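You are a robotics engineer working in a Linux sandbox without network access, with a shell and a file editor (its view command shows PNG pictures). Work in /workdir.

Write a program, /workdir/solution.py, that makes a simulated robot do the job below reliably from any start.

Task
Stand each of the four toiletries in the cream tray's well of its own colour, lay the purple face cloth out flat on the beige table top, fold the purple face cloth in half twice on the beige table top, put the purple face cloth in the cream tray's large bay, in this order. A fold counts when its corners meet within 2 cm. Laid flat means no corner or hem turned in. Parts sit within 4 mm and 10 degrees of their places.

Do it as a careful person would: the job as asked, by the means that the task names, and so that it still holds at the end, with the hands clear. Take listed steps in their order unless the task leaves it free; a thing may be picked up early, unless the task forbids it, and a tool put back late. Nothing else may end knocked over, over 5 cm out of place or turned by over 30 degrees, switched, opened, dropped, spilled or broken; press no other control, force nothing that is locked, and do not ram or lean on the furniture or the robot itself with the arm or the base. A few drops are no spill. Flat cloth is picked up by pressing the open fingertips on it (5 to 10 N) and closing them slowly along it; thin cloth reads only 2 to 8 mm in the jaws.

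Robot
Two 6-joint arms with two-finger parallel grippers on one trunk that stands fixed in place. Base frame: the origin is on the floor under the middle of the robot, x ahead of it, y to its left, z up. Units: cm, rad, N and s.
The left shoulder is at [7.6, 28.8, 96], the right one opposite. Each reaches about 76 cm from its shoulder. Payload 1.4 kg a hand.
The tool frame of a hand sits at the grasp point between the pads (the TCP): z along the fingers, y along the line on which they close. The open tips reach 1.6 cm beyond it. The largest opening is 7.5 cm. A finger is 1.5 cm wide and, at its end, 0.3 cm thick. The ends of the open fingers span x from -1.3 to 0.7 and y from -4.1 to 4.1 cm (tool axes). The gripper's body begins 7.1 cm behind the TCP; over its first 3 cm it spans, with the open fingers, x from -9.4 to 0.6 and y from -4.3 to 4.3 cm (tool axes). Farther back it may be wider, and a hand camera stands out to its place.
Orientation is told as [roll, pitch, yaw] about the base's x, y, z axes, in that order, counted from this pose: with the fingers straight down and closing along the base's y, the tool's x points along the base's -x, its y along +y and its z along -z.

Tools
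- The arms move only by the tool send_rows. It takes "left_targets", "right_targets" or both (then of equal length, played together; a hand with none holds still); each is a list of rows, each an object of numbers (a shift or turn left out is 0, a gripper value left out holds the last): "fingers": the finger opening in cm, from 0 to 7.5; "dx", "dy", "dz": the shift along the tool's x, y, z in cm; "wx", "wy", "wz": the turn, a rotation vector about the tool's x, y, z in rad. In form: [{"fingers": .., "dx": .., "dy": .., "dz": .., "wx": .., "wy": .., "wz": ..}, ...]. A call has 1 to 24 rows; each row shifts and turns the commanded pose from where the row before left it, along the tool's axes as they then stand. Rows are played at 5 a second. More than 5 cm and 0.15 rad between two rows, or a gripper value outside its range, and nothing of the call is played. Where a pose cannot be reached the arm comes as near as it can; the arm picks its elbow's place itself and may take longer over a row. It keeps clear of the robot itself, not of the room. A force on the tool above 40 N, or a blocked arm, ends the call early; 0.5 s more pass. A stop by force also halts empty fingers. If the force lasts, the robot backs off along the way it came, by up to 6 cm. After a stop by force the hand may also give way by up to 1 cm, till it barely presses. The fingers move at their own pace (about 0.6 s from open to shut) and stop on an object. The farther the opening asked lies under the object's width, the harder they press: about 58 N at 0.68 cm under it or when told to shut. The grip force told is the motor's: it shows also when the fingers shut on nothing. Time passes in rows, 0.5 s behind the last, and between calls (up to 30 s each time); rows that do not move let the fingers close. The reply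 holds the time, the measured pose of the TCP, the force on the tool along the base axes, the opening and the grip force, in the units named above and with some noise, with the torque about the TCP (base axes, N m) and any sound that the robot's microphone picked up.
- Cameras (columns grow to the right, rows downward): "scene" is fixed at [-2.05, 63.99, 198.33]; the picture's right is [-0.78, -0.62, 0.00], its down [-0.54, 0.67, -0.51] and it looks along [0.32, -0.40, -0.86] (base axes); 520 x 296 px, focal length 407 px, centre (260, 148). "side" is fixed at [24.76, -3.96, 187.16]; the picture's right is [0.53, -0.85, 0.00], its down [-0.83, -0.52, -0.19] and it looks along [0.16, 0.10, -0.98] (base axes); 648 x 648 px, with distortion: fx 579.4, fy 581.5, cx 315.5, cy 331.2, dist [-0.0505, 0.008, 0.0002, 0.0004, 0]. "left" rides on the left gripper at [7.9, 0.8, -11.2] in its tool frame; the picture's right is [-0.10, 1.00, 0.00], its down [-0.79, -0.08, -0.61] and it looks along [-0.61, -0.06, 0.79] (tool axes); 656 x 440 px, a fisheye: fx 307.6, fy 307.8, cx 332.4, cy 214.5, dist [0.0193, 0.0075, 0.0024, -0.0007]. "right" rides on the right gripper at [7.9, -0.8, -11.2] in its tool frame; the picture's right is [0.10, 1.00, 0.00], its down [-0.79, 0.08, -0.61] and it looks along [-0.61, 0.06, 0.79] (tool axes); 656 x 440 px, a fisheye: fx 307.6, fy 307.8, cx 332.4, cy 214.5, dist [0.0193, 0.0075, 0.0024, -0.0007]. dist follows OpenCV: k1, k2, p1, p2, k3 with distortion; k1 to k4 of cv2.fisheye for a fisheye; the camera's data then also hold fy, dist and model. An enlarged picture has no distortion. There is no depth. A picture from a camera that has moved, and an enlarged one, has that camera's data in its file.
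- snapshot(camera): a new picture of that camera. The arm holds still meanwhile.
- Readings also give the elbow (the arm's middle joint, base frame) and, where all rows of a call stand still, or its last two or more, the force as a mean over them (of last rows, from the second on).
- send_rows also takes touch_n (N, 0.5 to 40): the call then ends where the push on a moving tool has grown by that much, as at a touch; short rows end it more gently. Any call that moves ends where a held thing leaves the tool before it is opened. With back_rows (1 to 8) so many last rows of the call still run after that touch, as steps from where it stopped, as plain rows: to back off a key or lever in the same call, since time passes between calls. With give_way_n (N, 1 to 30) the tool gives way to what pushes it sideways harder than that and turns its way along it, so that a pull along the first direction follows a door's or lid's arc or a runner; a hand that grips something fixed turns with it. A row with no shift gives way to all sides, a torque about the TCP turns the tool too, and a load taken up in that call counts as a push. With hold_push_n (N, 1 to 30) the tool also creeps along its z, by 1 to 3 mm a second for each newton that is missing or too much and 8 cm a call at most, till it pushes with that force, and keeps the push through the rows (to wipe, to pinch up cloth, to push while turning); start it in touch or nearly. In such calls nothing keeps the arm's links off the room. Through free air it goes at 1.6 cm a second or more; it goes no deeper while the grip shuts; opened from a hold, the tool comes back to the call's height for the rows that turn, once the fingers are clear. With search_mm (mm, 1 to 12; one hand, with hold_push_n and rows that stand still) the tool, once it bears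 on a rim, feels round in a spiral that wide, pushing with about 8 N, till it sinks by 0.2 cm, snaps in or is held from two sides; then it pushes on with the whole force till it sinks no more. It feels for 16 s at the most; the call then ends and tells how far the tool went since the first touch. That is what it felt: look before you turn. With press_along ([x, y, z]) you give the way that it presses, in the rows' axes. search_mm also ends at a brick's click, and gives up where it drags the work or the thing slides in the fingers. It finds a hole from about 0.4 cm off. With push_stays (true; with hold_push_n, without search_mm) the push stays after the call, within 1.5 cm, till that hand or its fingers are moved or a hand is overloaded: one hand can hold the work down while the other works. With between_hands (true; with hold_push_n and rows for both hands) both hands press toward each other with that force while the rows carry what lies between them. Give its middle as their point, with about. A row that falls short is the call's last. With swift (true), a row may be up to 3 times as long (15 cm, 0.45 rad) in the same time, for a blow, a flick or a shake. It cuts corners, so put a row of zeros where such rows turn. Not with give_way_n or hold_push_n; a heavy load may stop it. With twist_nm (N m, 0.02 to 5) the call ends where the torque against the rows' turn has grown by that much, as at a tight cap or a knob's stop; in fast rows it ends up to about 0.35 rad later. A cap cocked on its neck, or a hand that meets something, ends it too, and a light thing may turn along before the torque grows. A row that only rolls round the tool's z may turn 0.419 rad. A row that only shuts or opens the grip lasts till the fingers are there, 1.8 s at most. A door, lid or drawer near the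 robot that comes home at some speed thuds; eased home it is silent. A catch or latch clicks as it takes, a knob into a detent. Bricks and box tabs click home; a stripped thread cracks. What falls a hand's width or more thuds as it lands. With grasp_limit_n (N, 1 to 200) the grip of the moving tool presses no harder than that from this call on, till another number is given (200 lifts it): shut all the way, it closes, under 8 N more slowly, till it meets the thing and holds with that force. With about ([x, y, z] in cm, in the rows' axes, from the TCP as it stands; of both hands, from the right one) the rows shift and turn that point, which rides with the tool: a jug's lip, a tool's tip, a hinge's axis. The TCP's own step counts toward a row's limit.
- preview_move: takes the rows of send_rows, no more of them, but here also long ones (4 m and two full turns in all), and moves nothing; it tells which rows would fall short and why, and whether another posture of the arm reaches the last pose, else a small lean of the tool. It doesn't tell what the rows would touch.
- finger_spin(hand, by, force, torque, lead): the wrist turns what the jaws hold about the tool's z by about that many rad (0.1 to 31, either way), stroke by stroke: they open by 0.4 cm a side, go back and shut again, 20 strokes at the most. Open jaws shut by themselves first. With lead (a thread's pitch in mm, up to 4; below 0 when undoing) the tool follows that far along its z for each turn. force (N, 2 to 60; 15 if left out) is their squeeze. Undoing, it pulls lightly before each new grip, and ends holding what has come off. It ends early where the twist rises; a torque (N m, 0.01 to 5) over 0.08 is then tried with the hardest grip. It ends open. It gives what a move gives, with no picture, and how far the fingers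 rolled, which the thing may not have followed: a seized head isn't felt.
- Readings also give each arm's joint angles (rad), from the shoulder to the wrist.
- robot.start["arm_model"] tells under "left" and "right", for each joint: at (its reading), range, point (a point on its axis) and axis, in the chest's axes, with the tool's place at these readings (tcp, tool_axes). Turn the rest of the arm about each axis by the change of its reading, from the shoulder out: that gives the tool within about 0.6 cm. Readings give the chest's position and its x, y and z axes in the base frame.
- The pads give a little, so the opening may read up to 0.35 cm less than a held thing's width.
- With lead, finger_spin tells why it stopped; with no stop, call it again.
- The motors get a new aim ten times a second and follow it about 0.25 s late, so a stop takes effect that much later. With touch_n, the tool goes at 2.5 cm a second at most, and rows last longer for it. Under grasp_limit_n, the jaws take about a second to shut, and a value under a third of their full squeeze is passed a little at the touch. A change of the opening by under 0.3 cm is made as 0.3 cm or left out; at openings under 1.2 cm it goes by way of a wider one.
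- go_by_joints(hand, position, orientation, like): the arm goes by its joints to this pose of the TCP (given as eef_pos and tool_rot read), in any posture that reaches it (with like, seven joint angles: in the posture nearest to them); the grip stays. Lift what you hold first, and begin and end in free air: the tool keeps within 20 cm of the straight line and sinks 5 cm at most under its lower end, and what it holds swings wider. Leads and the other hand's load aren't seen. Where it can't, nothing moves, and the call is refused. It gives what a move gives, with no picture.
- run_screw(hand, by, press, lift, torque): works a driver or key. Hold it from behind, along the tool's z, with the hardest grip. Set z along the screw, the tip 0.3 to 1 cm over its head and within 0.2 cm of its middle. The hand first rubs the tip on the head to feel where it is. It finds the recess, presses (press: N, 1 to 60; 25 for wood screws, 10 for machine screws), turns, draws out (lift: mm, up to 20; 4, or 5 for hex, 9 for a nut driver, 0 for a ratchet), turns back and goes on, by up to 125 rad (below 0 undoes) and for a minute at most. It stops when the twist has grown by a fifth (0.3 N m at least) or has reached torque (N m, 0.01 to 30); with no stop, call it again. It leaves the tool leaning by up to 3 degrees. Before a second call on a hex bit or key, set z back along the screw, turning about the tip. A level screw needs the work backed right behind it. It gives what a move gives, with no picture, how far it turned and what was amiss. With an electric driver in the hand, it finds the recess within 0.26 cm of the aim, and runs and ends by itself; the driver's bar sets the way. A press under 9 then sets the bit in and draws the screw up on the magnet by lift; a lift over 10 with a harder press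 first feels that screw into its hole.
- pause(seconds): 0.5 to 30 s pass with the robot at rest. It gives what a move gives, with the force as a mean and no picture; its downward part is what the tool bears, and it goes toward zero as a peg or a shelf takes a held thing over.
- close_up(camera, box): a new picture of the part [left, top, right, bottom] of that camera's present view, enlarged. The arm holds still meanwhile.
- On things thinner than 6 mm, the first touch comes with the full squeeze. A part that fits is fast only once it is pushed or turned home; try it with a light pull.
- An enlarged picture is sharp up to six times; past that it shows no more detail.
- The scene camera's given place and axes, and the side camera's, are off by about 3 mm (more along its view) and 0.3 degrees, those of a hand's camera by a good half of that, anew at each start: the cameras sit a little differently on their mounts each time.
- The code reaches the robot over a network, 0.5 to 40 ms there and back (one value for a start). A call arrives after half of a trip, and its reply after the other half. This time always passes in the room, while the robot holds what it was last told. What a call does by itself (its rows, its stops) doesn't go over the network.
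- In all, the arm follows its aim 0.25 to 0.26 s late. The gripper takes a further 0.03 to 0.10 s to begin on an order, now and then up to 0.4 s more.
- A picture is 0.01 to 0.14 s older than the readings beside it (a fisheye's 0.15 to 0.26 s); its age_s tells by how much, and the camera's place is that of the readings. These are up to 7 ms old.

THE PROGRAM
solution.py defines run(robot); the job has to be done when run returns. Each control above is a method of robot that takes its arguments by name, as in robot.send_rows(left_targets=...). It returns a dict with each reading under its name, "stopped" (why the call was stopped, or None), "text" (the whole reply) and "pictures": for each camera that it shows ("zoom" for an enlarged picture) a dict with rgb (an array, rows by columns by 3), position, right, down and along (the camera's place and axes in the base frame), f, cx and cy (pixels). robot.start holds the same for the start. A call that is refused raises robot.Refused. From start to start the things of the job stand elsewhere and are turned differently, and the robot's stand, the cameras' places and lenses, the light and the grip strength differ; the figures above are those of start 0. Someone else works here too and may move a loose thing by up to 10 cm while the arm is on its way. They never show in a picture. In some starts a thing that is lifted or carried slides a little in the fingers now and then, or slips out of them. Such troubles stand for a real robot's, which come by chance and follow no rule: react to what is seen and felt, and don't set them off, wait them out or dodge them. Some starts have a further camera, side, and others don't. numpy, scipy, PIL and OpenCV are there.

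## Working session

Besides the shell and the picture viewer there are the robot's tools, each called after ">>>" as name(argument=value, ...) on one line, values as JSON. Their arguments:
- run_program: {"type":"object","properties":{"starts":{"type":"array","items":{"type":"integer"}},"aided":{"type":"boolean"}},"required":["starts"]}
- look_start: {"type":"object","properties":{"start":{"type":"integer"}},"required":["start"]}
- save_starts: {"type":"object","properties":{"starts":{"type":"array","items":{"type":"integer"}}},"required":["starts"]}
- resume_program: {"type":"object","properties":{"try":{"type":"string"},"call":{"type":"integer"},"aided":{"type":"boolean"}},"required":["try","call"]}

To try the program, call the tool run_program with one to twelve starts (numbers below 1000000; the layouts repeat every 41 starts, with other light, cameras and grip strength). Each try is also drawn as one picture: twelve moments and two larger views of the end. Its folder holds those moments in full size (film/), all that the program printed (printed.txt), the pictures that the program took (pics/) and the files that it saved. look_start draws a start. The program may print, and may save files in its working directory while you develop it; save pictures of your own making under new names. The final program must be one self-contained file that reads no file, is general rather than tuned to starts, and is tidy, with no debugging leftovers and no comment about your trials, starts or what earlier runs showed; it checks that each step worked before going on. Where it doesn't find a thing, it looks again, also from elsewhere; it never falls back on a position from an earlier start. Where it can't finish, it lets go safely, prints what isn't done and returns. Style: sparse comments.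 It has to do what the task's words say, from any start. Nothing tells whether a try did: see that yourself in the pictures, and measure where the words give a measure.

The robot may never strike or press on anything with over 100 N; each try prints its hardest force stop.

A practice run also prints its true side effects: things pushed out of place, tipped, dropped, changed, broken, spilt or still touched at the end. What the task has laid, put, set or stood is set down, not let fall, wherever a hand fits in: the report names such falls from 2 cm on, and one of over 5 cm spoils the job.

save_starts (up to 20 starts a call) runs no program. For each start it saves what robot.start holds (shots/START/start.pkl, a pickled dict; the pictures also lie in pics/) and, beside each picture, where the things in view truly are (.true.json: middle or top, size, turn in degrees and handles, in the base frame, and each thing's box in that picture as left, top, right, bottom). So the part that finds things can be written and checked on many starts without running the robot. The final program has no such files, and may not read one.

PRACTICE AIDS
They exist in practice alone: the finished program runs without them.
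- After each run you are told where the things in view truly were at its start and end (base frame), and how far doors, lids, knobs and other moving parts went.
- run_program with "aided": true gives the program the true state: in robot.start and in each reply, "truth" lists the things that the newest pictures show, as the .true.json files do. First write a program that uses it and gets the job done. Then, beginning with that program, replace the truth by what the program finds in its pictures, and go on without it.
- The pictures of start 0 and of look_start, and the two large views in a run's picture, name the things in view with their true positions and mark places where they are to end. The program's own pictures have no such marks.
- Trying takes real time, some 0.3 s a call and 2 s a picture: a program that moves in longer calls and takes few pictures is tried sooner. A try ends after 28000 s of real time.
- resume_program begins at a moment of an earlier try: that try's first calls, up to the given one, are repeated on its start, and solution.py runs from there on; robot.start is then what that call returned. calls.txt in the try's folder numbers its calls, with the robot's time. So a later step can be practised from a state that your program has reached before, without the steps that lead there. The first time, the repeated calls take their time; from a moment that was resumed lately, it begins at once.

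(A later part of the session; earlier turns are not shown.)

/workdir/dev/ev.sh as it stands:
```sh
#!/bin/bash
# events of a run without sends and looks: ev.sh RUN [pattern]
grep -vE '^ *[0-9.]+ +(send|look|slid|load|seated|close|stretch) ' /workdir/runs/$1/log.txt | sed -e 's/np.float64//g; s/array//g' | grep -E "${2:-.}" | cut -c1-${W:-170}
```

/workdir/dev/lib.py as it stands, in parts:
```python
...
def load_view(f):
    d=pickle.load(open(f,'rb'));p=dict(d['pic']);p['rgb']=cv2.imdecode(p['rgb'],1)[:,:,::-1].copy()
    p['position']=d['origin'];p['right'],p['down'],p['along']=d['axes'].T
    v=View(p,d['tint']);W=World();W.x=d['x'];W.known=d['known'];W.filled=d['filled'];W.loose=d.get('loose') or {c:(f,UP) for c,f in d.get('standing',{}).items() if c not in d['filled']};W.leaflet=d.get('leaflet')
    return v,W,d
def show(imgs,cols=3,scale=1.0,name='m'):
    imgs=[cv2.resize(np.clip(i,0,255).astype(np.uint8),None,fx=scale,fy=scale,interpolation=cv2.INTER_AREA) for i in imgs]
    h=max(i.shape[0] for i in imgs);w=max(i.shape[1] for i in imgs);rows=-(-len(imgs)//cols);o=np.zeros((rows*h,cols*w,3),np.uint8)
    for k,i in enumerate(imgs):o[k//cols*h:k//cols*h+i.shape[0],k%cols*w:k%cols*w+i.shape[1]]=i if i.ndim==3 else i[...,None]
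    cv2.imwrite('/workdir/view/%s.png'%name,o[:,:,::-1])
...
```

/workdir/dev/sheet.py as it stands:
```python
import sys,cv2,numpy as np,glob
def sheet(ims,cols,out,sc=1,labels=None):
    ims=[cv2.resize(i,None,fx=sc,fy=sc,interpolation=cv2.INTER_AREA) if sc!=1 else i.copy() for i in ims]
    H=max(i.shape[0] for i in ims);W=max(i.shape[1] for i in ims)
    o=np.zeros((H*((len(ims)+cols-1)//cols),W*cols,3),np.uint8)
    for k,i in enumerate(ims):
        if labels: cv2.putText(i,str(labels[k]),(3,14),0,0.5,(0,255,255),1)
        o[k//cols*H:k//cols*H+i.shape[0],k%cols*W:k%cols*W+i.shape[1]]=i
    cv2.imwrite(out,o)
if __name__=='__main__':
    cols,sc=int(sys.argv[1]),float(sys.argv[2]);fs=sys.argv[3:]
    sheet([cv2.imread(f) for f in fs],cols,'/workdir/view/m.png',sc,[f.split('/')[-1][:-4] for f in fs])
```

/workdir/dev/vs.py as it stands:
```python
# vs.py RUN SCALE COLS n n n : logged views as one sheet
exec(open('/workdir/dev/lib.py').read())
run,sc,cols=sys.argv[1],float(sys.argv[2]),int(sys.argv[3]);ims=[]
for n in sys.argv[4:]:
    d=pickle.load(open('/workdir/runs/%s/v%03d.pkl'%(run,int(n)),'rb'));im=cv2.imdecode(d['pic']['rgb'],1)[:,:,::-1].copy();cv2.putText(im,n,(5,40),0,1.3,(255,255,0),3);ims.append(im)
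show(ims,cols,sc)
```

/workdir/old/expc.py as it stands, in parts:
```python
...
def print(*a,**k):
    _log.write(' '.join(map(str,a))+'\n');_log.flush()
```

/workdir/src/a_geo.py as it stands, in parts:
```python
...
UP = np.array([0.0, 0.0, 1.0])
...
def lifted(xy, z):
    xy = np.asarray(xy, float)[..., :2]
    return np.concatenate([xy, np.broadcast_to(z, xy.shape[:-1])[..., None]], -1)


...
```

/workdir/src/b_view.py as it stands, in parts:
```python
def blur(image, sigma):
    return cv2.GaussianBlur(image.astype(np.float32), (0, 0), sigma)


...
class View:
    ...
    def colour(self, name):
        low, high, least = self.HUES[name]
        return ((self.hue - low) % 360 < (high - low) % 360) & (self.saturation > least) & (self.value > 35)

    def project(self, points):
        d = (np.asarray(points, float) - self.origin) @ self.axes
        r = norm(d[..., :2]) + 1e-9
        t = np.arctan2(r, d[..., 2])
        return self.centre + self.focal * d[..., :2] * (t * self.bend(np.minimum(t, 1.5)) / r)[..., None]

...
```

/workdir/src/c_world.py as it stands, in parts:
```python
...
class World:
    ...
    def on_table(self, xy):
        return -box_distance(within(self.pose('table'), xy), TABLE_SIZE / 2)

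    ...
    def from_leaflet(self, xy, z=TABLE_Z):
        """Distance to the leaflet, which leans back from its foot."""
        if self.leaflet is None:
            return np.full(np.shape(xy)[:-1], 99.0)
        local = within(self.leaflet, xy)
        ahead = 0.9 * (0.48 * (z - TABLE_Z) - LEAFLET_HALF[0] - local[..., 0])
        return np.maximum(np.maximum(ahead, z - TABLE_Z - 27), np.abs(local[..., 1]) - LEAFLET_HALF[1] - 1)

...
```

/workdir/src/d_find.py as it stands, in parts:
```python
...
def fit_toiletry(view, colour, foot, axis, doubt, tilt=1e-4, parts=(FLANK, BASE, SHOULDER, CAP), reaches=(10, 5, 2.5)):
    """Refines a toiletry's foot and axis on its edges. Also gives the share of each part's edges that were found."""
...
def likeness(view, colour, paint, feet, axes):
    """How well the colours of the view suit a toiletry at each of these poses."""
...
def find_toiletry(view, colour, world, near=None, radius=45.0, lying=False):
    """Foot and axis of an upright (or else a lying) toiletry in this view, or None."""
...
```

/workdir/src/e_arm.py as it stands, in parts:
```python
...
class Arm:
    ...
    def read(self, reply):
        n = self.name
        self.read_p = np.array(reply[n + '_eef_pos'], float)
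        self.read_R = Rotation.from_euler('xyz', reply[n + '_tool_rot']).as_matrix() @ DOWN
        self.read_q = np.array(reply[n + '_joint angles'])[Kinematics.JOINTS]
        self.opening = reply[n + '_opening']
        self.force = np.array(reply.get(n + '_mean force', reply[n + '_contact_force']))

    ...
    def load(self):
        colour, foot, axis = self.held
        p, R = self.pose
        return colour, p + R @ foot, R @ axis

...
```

View /workdir/view/m.png

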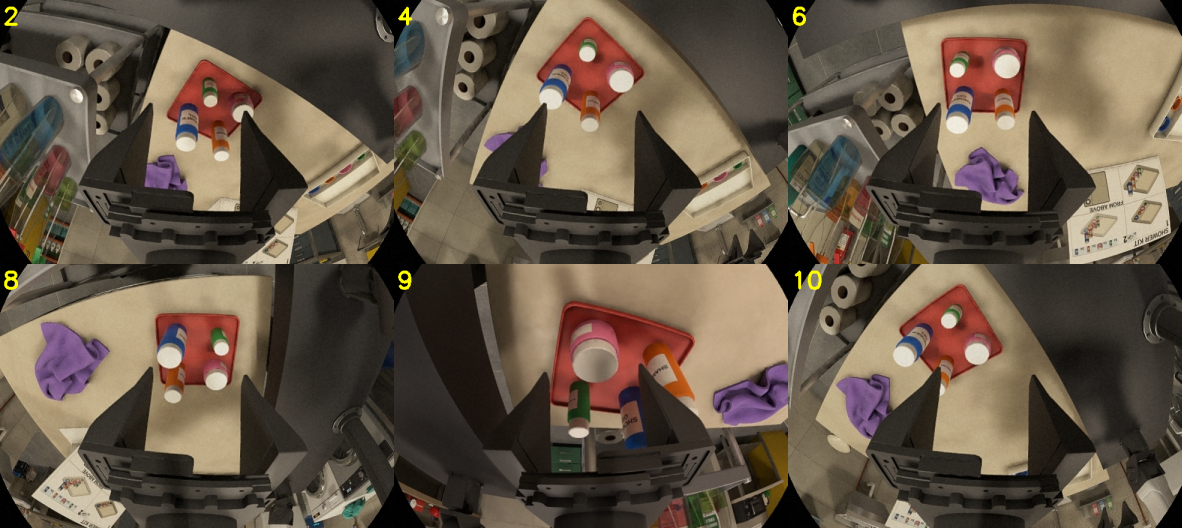

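```bash
cd /workdir && export OMP_NUM_THREADS=1; cat > /tmp/t.py <<'EOF'
exec(open('/workdir/dev/lib.py').read())
def trace(*a):pass
for run in sorted(glob.glob('runs/025*')):
    o=[]
    for n in (2,4,6,8,20):
        d=pickle.load(open(run+'/v%03d.pkl'%n,'rb'));o.append((d['x'][24:26]-np.array(d['T']['beige table top']['centre'][:2])).round(1).tolist() if 'centre' in d['T']['beige table top'] else d['T']['beige table top'])
    print(run,o,np.sqrt(d['cov'][25,25]).round(1),d['leaflet'])
for n in (8,9,10,11,12):
    v,W,d=load_view('runs/025_start34/v%03d.pkl'%n);v.dbg2=None
    r=find_toiletry(v,'pink',W);t=np.array([26.5,-8.9,74.4]);paint=blur(v.colour('pink'),1.0)
    g=t+lifted(np.stack(np.mgrid[-1.5:1.5:.2,-1.5:1.5:.2],-1).reshape(-1,2),0)
    print(n,r,v.dbg2,likeness(v,'pink',paint,g,np.tile(UP,(len(g),1))).max(),W.on_table(t),W.from_leaflet(t[:2]),fit_toiletry(v,'pink',t,UP,(1,1,.2),.005))
    if n in(9,10):
        c=v.project(t+2.5*UP).astype(int);s=90 if n==9 else 45;sl=np.s_[max(c[1]-s,0):c[1]+s,c[0]-s:c[0]+s];globals().setdefault('I',[]).extend(cv2.resize(np.clip(x,0,255).astype(np.uint8),(260,260)) for x in(v.rgb[sl],paint[sl]*255,v.saturation[sl]*400,(v.hue[sl]+60)%360*2))
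show(I,4)
EOF
python3 /tmp/t.py
```

```text
runs/025_start0 [{'name': 'beige table top', 'top': [64.5, 23.0, 74.0], 'size': [121.0, 79.0], 'yaw': -90.0}, {'name': 'beige table top', 'top': [64.5, 23.0, 74.0], 'size': [121.0, 79.0], 'yaw': -90.0}, {'name': 'beige table top', 'top': [64.5, 23.0, 74.0], 'size': [121.0, 79.0], 'yaw': -90.0}, {'name': 'beige table top', 'top': [64.5, 23.0, 74.0], 'size': [121.0, 79.0], 'yaw': -90.0}, {'name': 'beige table top', 'top': [64.5, 23.0, 74.0], 'size': [121.0, 79.0], 'yaw': -90.0}] 0.2 [108.4  45.5   0. ]
runs/025_start21 [{'name': 'beige table top', 'top': [59.5, 43.0, 74.0], 'size': [121.0, 79.0], 'yaw': -90.0}, {'name': 'beige table top', 'top': [59.5, 43.0, 74.0], 'size': [121.0, 79.0], 'yaw': -90.0}, {'name': 'beige table top', 'top': [59.5, 43.0, 74.0], 'size': [121.0, 79.0], 'yaw': -90.0}, {'name': 'beige table top', 'top': [59.5, 43.0, 74.0], 'size': [121.0, 79.0], 'yaw': -90.0}, {'name': 'beige table top', 'top': [59.5, 43.0, 74.0], 'size': [121.0, 79.0], 'yaw': -90.0}] 0.1 [75.4 48.5  0. ]
runs/025_start27 [{'name': 'beige table top', 'top': [64.5, 43.0, 74.0], 'size': [121.0, 79.0], 'yaw': -90.0}, {'name': 'beige table top', 'top': [64.5, 43.0, 74.0], 'size': [121.0, 79.0], 'yaw': -90.0}, {'name': 'beige table top', 'top': [64.5, 43.0, 74.0], 'size': [121.0, 79.0], 'yaw': -90.0}, {'name': 'beige table top', 'top': [64.5, 43.0, 74.0], 'size': [121.0, 79.0], 'yaw': -90.0}, {'name': 'beige table top', 'top': [64.5, 43.0, 74.0], 'size': [121.0, 79.0], 'yaw': -90.0}] 0.3 [82.29 45.11 -0.16]
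runs/025_start34 [{'name': 'beige table top', 'top': [54.5, 33.0, 74.0], 'size': [121.0, 79.0], 'yaw': -90.0}, {'name': 'beige table top', 'top': [54.5, 33.0, 74.0], 'size': [121.0, 79.0], 'yaw': -90.0}, {'name': 'beige table top', 'top': [54.5, 33.0, 74.0], 'size': [121.0, 79.0], 'yaw': -90.0}, {'name': 'beige table top', 'top': [54.5, 33.0, 74.0], 'size': [121.0, 79.0], 'yaw': -90.0}, {'name': 'beige table top', 'top': [54.5, 33.0, 74.0], 'size': [121.0, 79.0], 'yaw': -90.0}] 0.2 [71.4 28.5  0. ]
runs/025_start5 [{'name': 'beige table top', 'top': [59.5, 28.0, 74.0], 'size': [121.0, 79.0], 'yaw': -90.0}, {'name': 'beige table top', 'top': [59.5, 28.0, 74.0], 'size': [121.0, 79.0], 'yaw': -90.0}, {'name': 'beige table top', 'top': [59.5, 28.0, 74.0], 'size': [121.0, 79.0], 'yaw': -90.0}, {'name': 'beige table top', 'top': [59.5, 28.0, 74.0], 'size': [121.0, 79.0], 'yaw': -90.0}, {'name': 'beige table top', 'top': [59.5, 28.0, 74.0], 'size': [121.0, 79.0], 'yaw': -90.0}] 0.2 [76.4 38.5  0. ]
runs/025_start6 [{'name': 'beige table top', 'top': [59.5, 18.0, 74.0], 'size': [121.0, 79.0], 'yaw': -90.0}, {'name': 'beige table top', 'top': [59.5, 18.0, 74.0], 'size': [121.0, 79.0], 'yaw': -90.0}, {'name': 'beige table top', 'top': [59.5, 18.0, 74.0], 'size': [121.0, 79.0], 'yaw': -90.0}, {'name': 'beige table top', 'top': [59.5, 18.0, 74.0], 'size': [121.0, 79.0], 'yaw': -90.0}, {'name': 'beige table top', 'top': [59.5, 18.0, 74.0], 'size': [121.0, 79.0], 'yaw': -90.0}] 0.1 [74.4 28.5  0. ]
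8 None None 1.3018243 -24.971291313764198 34.2959917944648 (array([27.  , -9.01, 74.35]), array([-0., -0.,  1.]), array([1.  , 0.71, 0.79, 0.95]))
9 None None 1.3255901 -24.905971975427832 34.2959917944648 (array([26.92, -8.94, 74.36]), array([-0.,  0.,  1.]), array([0.79, 0.86, 0.86, 0.91]))
10 None None 1.2667049 -24.89455713869252 34.2959917944648 (array([26.79, -9.09, 74.4 ]), array([-0., -0.,  1.]), array([1.  , 0.29, 1.  , 1.  ]))
11 None None 1.3041232 -24.907375163470903 34.2959917944648 (array([26.81, -9.1 , 74.33]), array([-0., -0.,  1.]), array([1.  , 0.57, 0.86, 1.  ]))
12 None None 1.2897224 -24.976059975283306 34.2959917944648 (array([26.55, -9.1 , 74.39]), array([0., 0., 1.]), array([0.75, 0.71, 1.  , 1.  ]))
```

View /workdir/view/m.png

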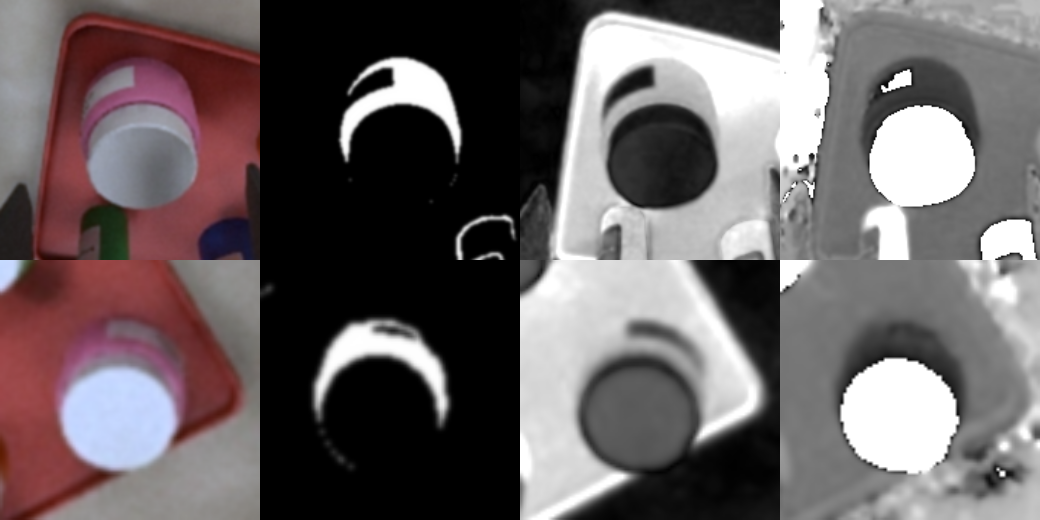

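```bash
cd /workdir && export OMP_NUM_THREADS=1; cat > /tmp/t.py <<'EOF'
exec(open('/workdir/dev/lib.py').read())
def trace(*a):pass
for run in sorted(glob.glob('runs/025*')):
    o=[]
    for n in (1,2,3,4,5,6,8,20):
        d=pickle.load(open(run+'/v%03d.pkl'%n,'rb'));o.append((d['x'][24:26]-np.array(d['T']['beige table top']['top'][:2])).round().astype(int).tolist())
    print(run,o)
EOF
python3 /tmp/t.py; python3 dev/vs.py 025_start34 0.6 3 1 3 5; grep -n "plate\|PLATE" src/*.py | cut -c1-150
```

```text
runs/025_start0 [[-4, 1], [-4, 0], [-5, 0], [-5, 0], [0, 0], [0, 0], [0, 0], [0, 0]]
runs/025_start21 [[0, -1], [1, 1], [0, 0], [1, 0], [1, 0], [1, 0], [0, 0], [0, 0]]
runs/025_start27 [[-4, -18], [-4, -18], [1, -18], [1, -18], [0, -18], [0, -18], [0, -18], [0, -86]]
runs/025_start34 [[6, -8], [6, -8], [37, -8], [37, 0], [37, 0], [37, 0], [37, 0], [37, 0]]
runs/025_start5 [[0, 1], [0, 1], [0, 0], [0, 1], [0, 0], [0, 0], [0, 0], [0, 0]]
runs/025_start6 [[1, -1], [1, 0], [0, 0], [0, 0], [0, 0], [0, 0], [0, 0], [0, 0]]
src/a_geo.py:22:PLATE = (17.0, 47.0, 85.0)  # the robot's stand reaches this far ahead, aside and up
src/c_world.py:160:        gaps = [prism(xy[..., 0] - PLATE[0], PLATE[2]), self.from_leaflet(xy, z)]
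src/c_world.py:282:            by_stand = (outward[0] < 0) & ((view.origin[0] < PLATE[0] + 6) | (xy[:, 0] < PLATE[0] + 1.5))
src/e_arm.py:103:        stand = np.maximum(centres[..., 0] - PLATE[0], centres[..., 2] - PLATE[2]) - radii
```

View /workdir/view/m.png

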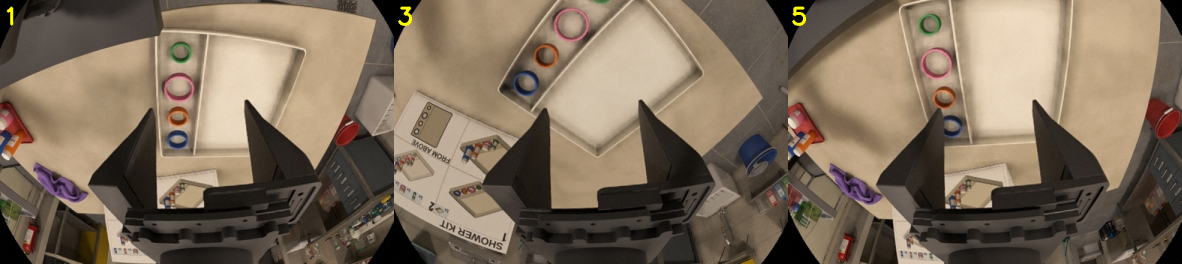

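```bash
cd /workdir && awk '$1>=106 && $1<=122' runs/025_start27/log.txt | cut -c1-230; echo; grep -E " (load|slid|seated) " runs/025_start27/log.txt | sed -n '7,22p' | cut -c1-200
```

```text
107.3   send 70 [('l', 4, [44.01, -0.72, 81.12], 3.37, [1.0, -1.0, 1.0])] 
112.8   send 71 [('l', 24, [63.37, 34.82, 85.47], 3.37, [5.0, -1.0, -1.0])] 
116.6   send 72 [('l', 16, [59.51, 59.37, 86.21], 3.37, [-3.0, -2.0, 1.0])] 
116.6  look 21 left [] {'kit'} kit [49.02 56.52  6.19] red [40.47 -5.33  0.14] sl [ 0.1  0.1 -0.  -0.1 -0.1  0. ] real 286
116.6  load orange off [ 0.28 -0.2 ] z 79.52 tilt [-3.65 -2.19] moved [ 0.01 -0.02  0.13] share [0.69 0.79 0.08 0.  ] true [ 0.1  -0.36] [79.4, 89.4] 1
117.9   send 74 [('l', 1, [59.81, 59.68, 84.32], 3.37, [-13.0, -8.0, -2.0])] 
118.9   send 75 [('l', 2, [59.69, 59.78, 83.34], 3.37, [-0.0, -1.0, -1.0])] 
119.8   send 76 [('l', 2, [59.78, 59.85, 83.49], 3.37, [2.0, 0.0, 0.0])] 
120.7   send 77 [('l', 2, [59.76, 59.68, 83.32], 3.37, [11.0, 6.0, -2.0])] 
121.6   send 78 [('l', 2, [59.7, 59.74, 83.3], 3.37, [1.0, -0.0, -2.0])] 
121.6  look 22 left [] {'kit'} kit [49.   56.51  6.19] red [40.46 -5.34  0.14] sl [ 0.   0.2  0.  -0.1 -0.1 -0. ] real 298
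121.6 slid 79 [0.05 0.01 0.01] [0.56 0.   0.18 0.  ]
121.6 TROUBLE 79 the orange one does not go into its well 

 86.7 slid 57 [-0.03 -0.03  0.02] [0.44 0.   0.56 0.  ]
 88.0 slid 59 [-0.07 -0.04  0.03] [0.45 0.   0.56 0.  ]
 94.4 seated 65 green [ 0.28  0.12 -0.14] [0.38 0.   1.   0.96]
116.6  load orange off [ 0.28 -0.2 ] z 79.52 tilt [-3.65 -2.19] moved [ 0.01 -0.02  0.13] share [0.69 0.79 0.08 0.  ] true [ 0.1  -0.36] [79.4, 89.4] 1
121.6 slid 79 [0.05 0.01 0.01] [0.56 0.   0.18 0.  ]
130.3  load orange off [-27.19 -49.86] z 76.55 tilt [-0.22 -1.39] moved [ 0.02 -0.05 -0.05] share [0.71 1.   0.   0.  ] true [-27.   -49.76] [76.4, 86.7] 5
155.3  load orange off [ 0.36 -0.09] z 79.29 tilt [-3.05 -2.34] moved [-0.01  0.03  0.23] share [0.69 0.71 0.07 0.  ] true [ 0.2  -0.26] [79.2, 89.2] 1
160.3 slid 102 [-0.01 -0.03  0.03] [0.6  0.   0.18 0.  ]
169.3  load orange off [-27.28 -49.84] z 76.57 tilt [-1.8   0.05] moved [ 0.05 -0.07 -0.09] share [0.67 1.   0.15 0.  ] true [-27.4  -49.66] [76.4, 86.6] 5
194.3  load orange off [0.45 0.03] z 79.13 tilt [0.36 0.98] moved [ 0.17 -0.   -0.15] share [0.71 0.79 0.   0.  ] true [ 0.1  -0.16] [79.4, 89.4] 1
199.3 slid 125 [-0.07 -0.06 -0.  ] [0.61 0.   0.   0.  ]
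200.9  load orange off [0.58 0.33] z 79.7 tilt [0.48 0.68] moved [ 0.03 -0.01 -0.07] share [0.58 1.   0.07 0.  ] true [0.1  0.04] [80.1, 90.0] 0
206.0 slid 133 [-0.1  -0.02 -0.  ] [0.63 0.   0.   0.  ]
207.6  load orange off [0.39 0.33] z 79.74 tilt [-0.84 -1.1 ] moved [-0.15 -0.04  0.2 ] share [0.71 1.   0.   0.  ] true [ 0.   -0.06] [79.9, 89.9] 1
211.7 slid 140 [-0.02  0.   -0.01] [0.65 0.   0.08 0.  ]
213.5  load orange off [0.31 0.14] z 79.38 tilt [-5.26 -3.25] moved [0.03 0.03 0.1 ] share [0.69 0.71 0.   0.  ] true [ 0.   -0.16] [79.4, 89.4] 1
```

```bash
cd /workdir && cat dev/held.py; python3 dev/held.py 0.8 025_start27/v021 025_start27/v022 025_start27/v018 025_start27/v017; for r in 0 5 6 21; do grep -E " slid " runs/025_start$r/log.txt | awk '{printf "%s ", $(NF-2)}'; echo; done; grep -B1 -A12 "carry 281" runs/025_start27/log.txt | tail -3 | cut -c1-200; awk '$1>=436 && $1<=454' runs/025_start27/log.txt | grep -v " look" | cut -c1-200
```

```text
exec(open('/workdir/dev/lib.py').read())
I=[]
for f in sys.argv[2:]:
    v,W,d=load_view('runs/%s.pkl'%f);im=v.raw.copy();p,R=d['pose']
    if d['held']:
        c,foot,axis=d['held'];foot,axis=p+R@foot,R@axis
        for u in v.project(outline(c,foot,axis,v.origin)[0]):cv2.circle(im,tuple(u.astype(int).tolist()),1,(0,255,255),-1)
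    for c in TOILETRIES:
        for u in v.project(lifted(placed(W.pose('kit'),well(c)+circle(24)*(TOILETRIES[c][0]+.5)),RING_Z)):cv2.circle(im,tuple(u.astype(int).tolist()),1,(255,255,0),-1)
    for u in v.project(lifted(placed(W.pose('kit'),kit_rim(20)[0]),RIM_Z)):cv2.circle(im,tuple(u.astype(int).tolist()),1,(255,0,0),-1)
    I.append(im[:290,110:550])
show(I,3,float(sys.argv[1]))
0. 0. 0. 0. 0. 0.67 0.67 1. 1. 1. 0. 0. 0. 0. 0. 
1. 1. 1. 0. 0. 0. 0. 0. 0.22 0.22 0.22 0.22 0.22 1. 1. 
0.44 1. 1. 1. 1. 0.91 
1. 1. 0.89 0.89 0.89 0.11 0. 0. 0. 0.11 
439.5   send 290 [('l', 1, [60.01, 67.22, 85.17], 3.98, [4.0, 3.0, -1.0])] 
440.4   send 291 [('l', 2, [60.03, 67.31, 84.69], 3.98, [-0.0, 1.0, -1.0])] 
440.4  look 74 left [] {'kit'} kit [48.72 56.45  6.19] red [40.65 -6.13  0.14] sl [ 0.1  0.1  0.  -0.  -0.1  0.1] real 953
438.1   send 288 [('l', 21, [59.76, 67.19, 86.84], 3.98, [-0.0, -1.0, 0.0])] 
438.1  load blue off [-0.56 -0.3 ] z 79.02 tilt [2.37 0.66] moved [-0.19 -0.17  0.1 ] share [1.   0.93 0.   0.  ] true [-0.37 -0.33] [78.9, 90.0] 2
439.5   send 290 [('l', 1, [60.01, 67.22, 85.17], 3.98, [4.0, 3.0, -1.0])] 
440.4   send 291 [('l', 2, [60.03, 67.31, 84.69], 3.98, [-0.0, 1.0, -1.0])] 
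440.4 slid 292 [ 0.05  0.04 -0.  ] [0.62 0.   0.   0.  ]
442.3   send 293 [('l', 4, [60.34, 67.63, 87.7], 3.98, [-4.0, -3.0, -1.0])] 
442.3  load blue off [0.37 0.23] z 79.83 tilt [-0.13 -0.21] moved [-0.02  0.    0.03] share [1. 1. 0. 0.] true [0.33 0.17] [79.8, 90.7] 1
443.6   send 295 [('l', 1, [60.07, 67.37, 85.87], 3.98, [-2.0, -1.0, -1.0])] 
444.6   send 296 [('l', 2, [60.23, 67.53, 85.04], 3.98, [-1.0, -0.0, -0.0])] 
445.5   send 297 [('l', 2, [59.91, 67.27, 84.11], 3.98, [3.0, 3.0, -0.0])] 
446.4   send 298 [('l', 2, [60.01, 67.26, 84.48], 3.98, [-1.0, -1.0, -1.0])] 
447.3   send 299 [('l', 2, [60.1, 67.36, 84.74], 3.98, [1.0, 0.0, -0.0])] 
447.3 slid 300 [-0. -0.  0.] [0.81 0.   0.   0.  ]
449.1   send 301 [('l', 4, [60.55, 67.68, 87.91], 3.98, [-5.0, -4.0, -2.0])] 
449.1  load blue off [0.53 0.25] z 80.0 tilt [-0.31 -0.13] moved [-0.02 -0.03  0.05] share [1. 1. 0. 0.] true [0.53 0.17] [80.0, 91.0] 1
453.6   send 303 [('l', 16, [41.32, 51.93, 97.56], 3.98, [3.0, 2.0, -1.0])] 
453.6 TROUBLE 304 the blue one does not go into its well 
```

View /workdir/view/m.png

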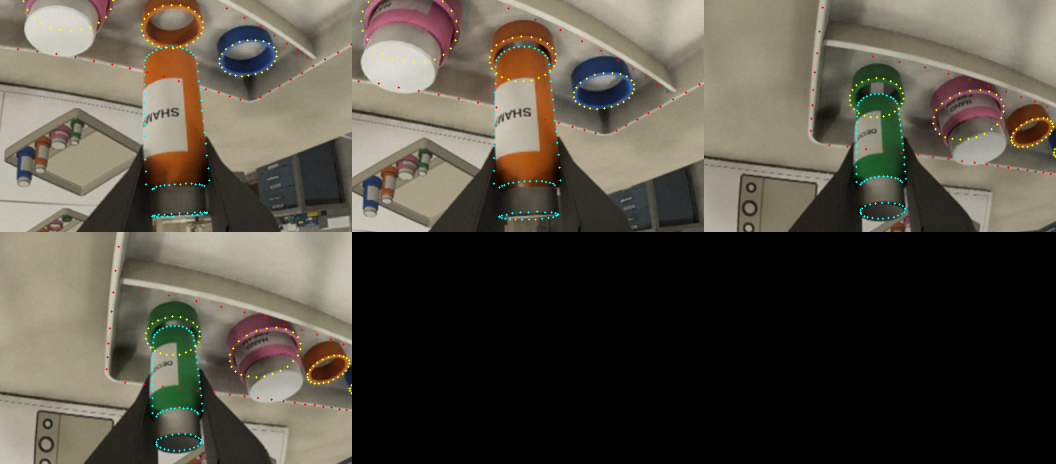

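```bash
cd /workdir && for r in 0 5; do echo == $r; W=150 dev/ev.sh 025_start$r | sed -n '/BOTTLES/,$p' | grep -v shape | head -${N:-34}; done
```

```text
== 0
261.3 BOTTLES 186 {'blue': ([-0.0, 0.2], 74.4), 'orange': ([0.1, 0.0], 74.4), 'pink': ([0.1, -0.1], 74.4), 'green': ([0.0, 0.0], 74.4)}
271.5 rim 191 0.23 [ 36.36 -18.85  74.44] [ 36.05 -18.88] {'red'}
281.3 OUTLINE 1 seen 1.0 area 0.38 open 0.36 [[67.7, -21.0, 74.3], [76.3, -13.6, 74.3], [67.5, -33.0, 74.3], [52.9, -21.9, 74.4]] call 198
294.9  PINCH [('r', 0.41, [0.1, -0.4, 74.2], [2.0, -0.0, 7.0], 8, 10)]
304.2 OUTLINE 3 seen 1.0 area 0.56 open 0.55 [[62.9, -7.5, 74.3], [65.8, -22.4, 74.3], [39.7, -9.2, 74.4], [45.3, 5.9, 74.3]] call 210
304.2 TROUBLE 210 no corner of the cloth can be reached 
304.2 TROUBLE 210 no free way for the right hand 
304.2 TROUBLE 210 no free way for the right hand 
304.2 TROUBLE 210 no free way for the right hand 
304.2 TROUBLE 210 no free way for the right hand 
304.2 TROUBLE 210 no free way for the right hand 
304.2 TROUBLE 210 no free way for the right hand 
304.2 TROUBLE 210 no free way for the right hand 
304.2 TROUBLE 210 no free way for the right hand 
304.2 TROUBLE 210 no free way for the right hand 
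304.2 TROUBLE 210 no free way for the right hand 
319.5 rim 216 0.23 [ 29.46 -32.99  74.6 ] [ 29.47 -33.09] {'red'}
== 5
228.6 BOTTLES 177 {'blue': ([0.1, -0.1], 74.4), 'orange': ([0.0, -0.1], 74.4), 'pink': ([0.1, -0.0], 74.4), 'green': ([-0.2, 0.0], 74.4)}
236.9 rim 181 0.22 [ 31.1  -13.96  74.57] [ 31.12 -13.89] {'red'}
244.9 OUTLINE 1 seen 1.0 area 0.35 open 0.34 [[60.1, -19.8, 74.3], [70.1, -14.3, 74.3], [55.0, -31.6, 74.3], [45.9, -17.1, 74.4]] call 188
262.6  PINCH [('r', 0.55, [0.2, -0.5, 74.3], [1.0, -0.0, 10.0], 16, 0)]
271.7 OUTLINE 3 seen 1.0 area 0.54 open 0.53 [[58.8, -5.2, 74.3], [60.1, -20.8, 74.3], [37.6, -1.8, 74.4], [45.2, 9.6, 74.4]] call 200
285.1  PINCH [('l', 0.52, [0.3, 0.3, 74.3], [1.0, -0.0, 9.0], -43, 5), ('r', 0.48, [0.5, 0.5, 74.5], [-0.0, 0.0, 5.0], 11, 25)]
301.4 OUTLINE 6 seen 1.0 area 1.02 open 0.99 [[57.7, -17.2, 74.9], [28.5, -18.3, 74.3], [26.9, 10.1, 74.3], [55.7, 12.5, 74.4]] call 215
314.8  PINCH [('l', 0.48, [0.1, -1.0, 74.3], [2.0, -1.0, 6.0], -21, 15), ('r', 0.33, [0.4, 1.1, 74.4], [1.0, 2.0, 6.0], 15, 20)]
330.9 OUTLINE 9 seen 1.0 area 0.96 open 0.95 [[58.9, -18.4, 74.9], [33.0, -20.7, 75.8], [29.0, 8.0, 74.3], [58.3, 10.0, 74.3]] call 230
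345.5  PINCH [('l', 0.37, [-0.2, -0.3, 74.2], [1.0, -1.0, 11.0], -43, 0), ('r', 0.67, [1.4, 0.2, 74.1], [-1.0, 1.0, 15.0], -269, 0)]
363.8 OUTLINE 12 seen 1.0 area 0.85 open 0.83 [[53.8, -18.6, 74.9], [28.4, -16.8, 74.4], [27.8, 8.5, 74.6], [55.7, 10.7, 74.3]] call 245
377.0  PINCH [('l', 0.37, [0.2, -0.4, 74.6], [-2.0, 0.0, 6.0], -23, 20), ('r', 0.3, [0.0, 0.5, 74.3], [-0.0, 1.0, 7.0], 15, 10)]
393.4 OUTLINE 15 seen 1.0 area 1.03 open 1.0 [[58.3, -17.8, 74.9], [28.7, -18.3, 74.3], [28.8, 11.6, 74.5], [58.0, 10.9, 74.3]] call 260
407.2  PINCH [('l', 0.33, [-0.0, -0.4, 74.5], [-3.0, 1.0, 5.0], -46, 25), ('r', 0.41, [-0.0, 0.5, 74.4], [1.0, 0.0, 6.0], 44, 20)]
410.6  under left 18 shift [ 1.05 -0.5 ] 0.95 true [[38.9, -16.4, 82.4], [29.7, -18.4, 74.3], [29.8, 11.4, 74.5], [39.0, 9.8, 82.1]]
410.6  under right 19 shift [0.9  0.13] 0.97 true [[38.9, -16.4, 82.4], [29.7, -18.4, 74.3], [29.8, 11.4, 74.5], [39.0, 9.8, 82.1]]
413.2  laid [('l', [0.5, -0.8, 75.7]), ('r', [0.4, 0.7, 76.0])] [[32.4, -16.7, 75.7], [29.5, -18.4, 74.3], [29.0, 11.1, 74.5], [32.5, 9.6, 75.3]]
418.1 OUTLINE 20 seen 1.0 area 0.54 open 0.53 [[27.0, -18.0, 74.7], [29.7, -18.5, 74.3], [27.9, 10.6, 74.4], [25.0, 9.6, 75.0]] call 275
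430.7  SCOOP right 0.41 shift -0.08 facing 4 lean 20 [-2. -2.  7.] [[27.1, -18.1, 74.7], [29.7, -18.5, 74.3], [29.6, 10.3, 74.7], [26.5, 10.6, 74.9]]
430.7 TROUBLE 282 the fingers did not get all layers 
437.6 OUTLINE 21 seen 1.0 area 0.55 open 0.54 [[27.1, -18.1, 74.7], [29.7, -18.5, 74.3], [28.3, 10.8, 74.3], [25.3, 10.3, 75.0]] call 287
450.7  SCOOP right 0.41 shift -0.01 facing 5 lean 20 [-1.  1.  8.] [[27.0, -17.8, 74.7], [29.7, -18.2, 74.3], [29.6, 10.3, 74.5], [26.8, 11.0, 74.9]]
450.7 TROUBLE 294 the fingers did not get all layers 
457.7 OUTLINE 22 seen 1.0 area 0.54 open 0.53 [[27.0, -17.5, 74.7], [29.7, -17.9, 74.3], [28.5, 11.3, 74.3], [25.5, 10.9, 75.0]] call 299
470.7  PINCH [('l', 0.63, [0.6, 0.3, 74.4], [0.0, -0.0, 16.0], -44, 0), ('r', 0.7, [0.2, -0.3, 74.2], [-1.0, -1.0, 19.0], 32, 0)]
472.0 TROUBLE 306 the cloth has left the fingers 
477.9 OUTLINE 25 seen 1.0 area 0.54 open 0.53 [[28.3, -18.9, 74.9], [29.1, -18.1, 74.3], [27.6, 10.7, 74.3], [24.5, 9.7, 75.0]] call 312
491.1  PINCH [('l', 0.7, [0.6, -0.1, 74.5], [-1.0, 0.0, 18.0], -58, 0), ('r', 0.85, [-0.3, 0.7, 74.1], [-1.0, 0.0, 18.0], 28, 0)]
511.5 OUTLINE 28 seen 1.0 area 0.53 open 0.5 [[27.8, -18.0, 74.8], [29.5, -16.2, 74.3], [30.7, -1.3, 74.3], [28.8, 10.6, 74.3]] call 327
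520.9  PINCH [('l', 0.48, [-0.2, -0.5, 74.4], [-1.0, 0.0, 9.0], -32, 0), ('r', 0.41, [-0.3, 0.6, 74.3], [1.0, 1.0, 11.0], 20, 0)]
537.6 OUTLINE 31 seen 1.0 area 0.54 open 0.5 [[43.8, -17.6, 75.2], [45.8, -19.7, 74.4], [44.6, 10.0, 74.3], [45.5, 11.9, 74.4]] call 343
546.3  PINCH [('l', 0.37, [-0.3, -0.3, 74.5], [1.0, -1.0, 9.0], -26, 5), ('r', 0.44, [0.2, 0.6, 74.6], [-2.0, -0.0, 8.0], 14, 20)]
570.1 rim 363 0.22 [ 31.57 -20.5   74.38] [ 31.6  -20.41] {'red'}
```

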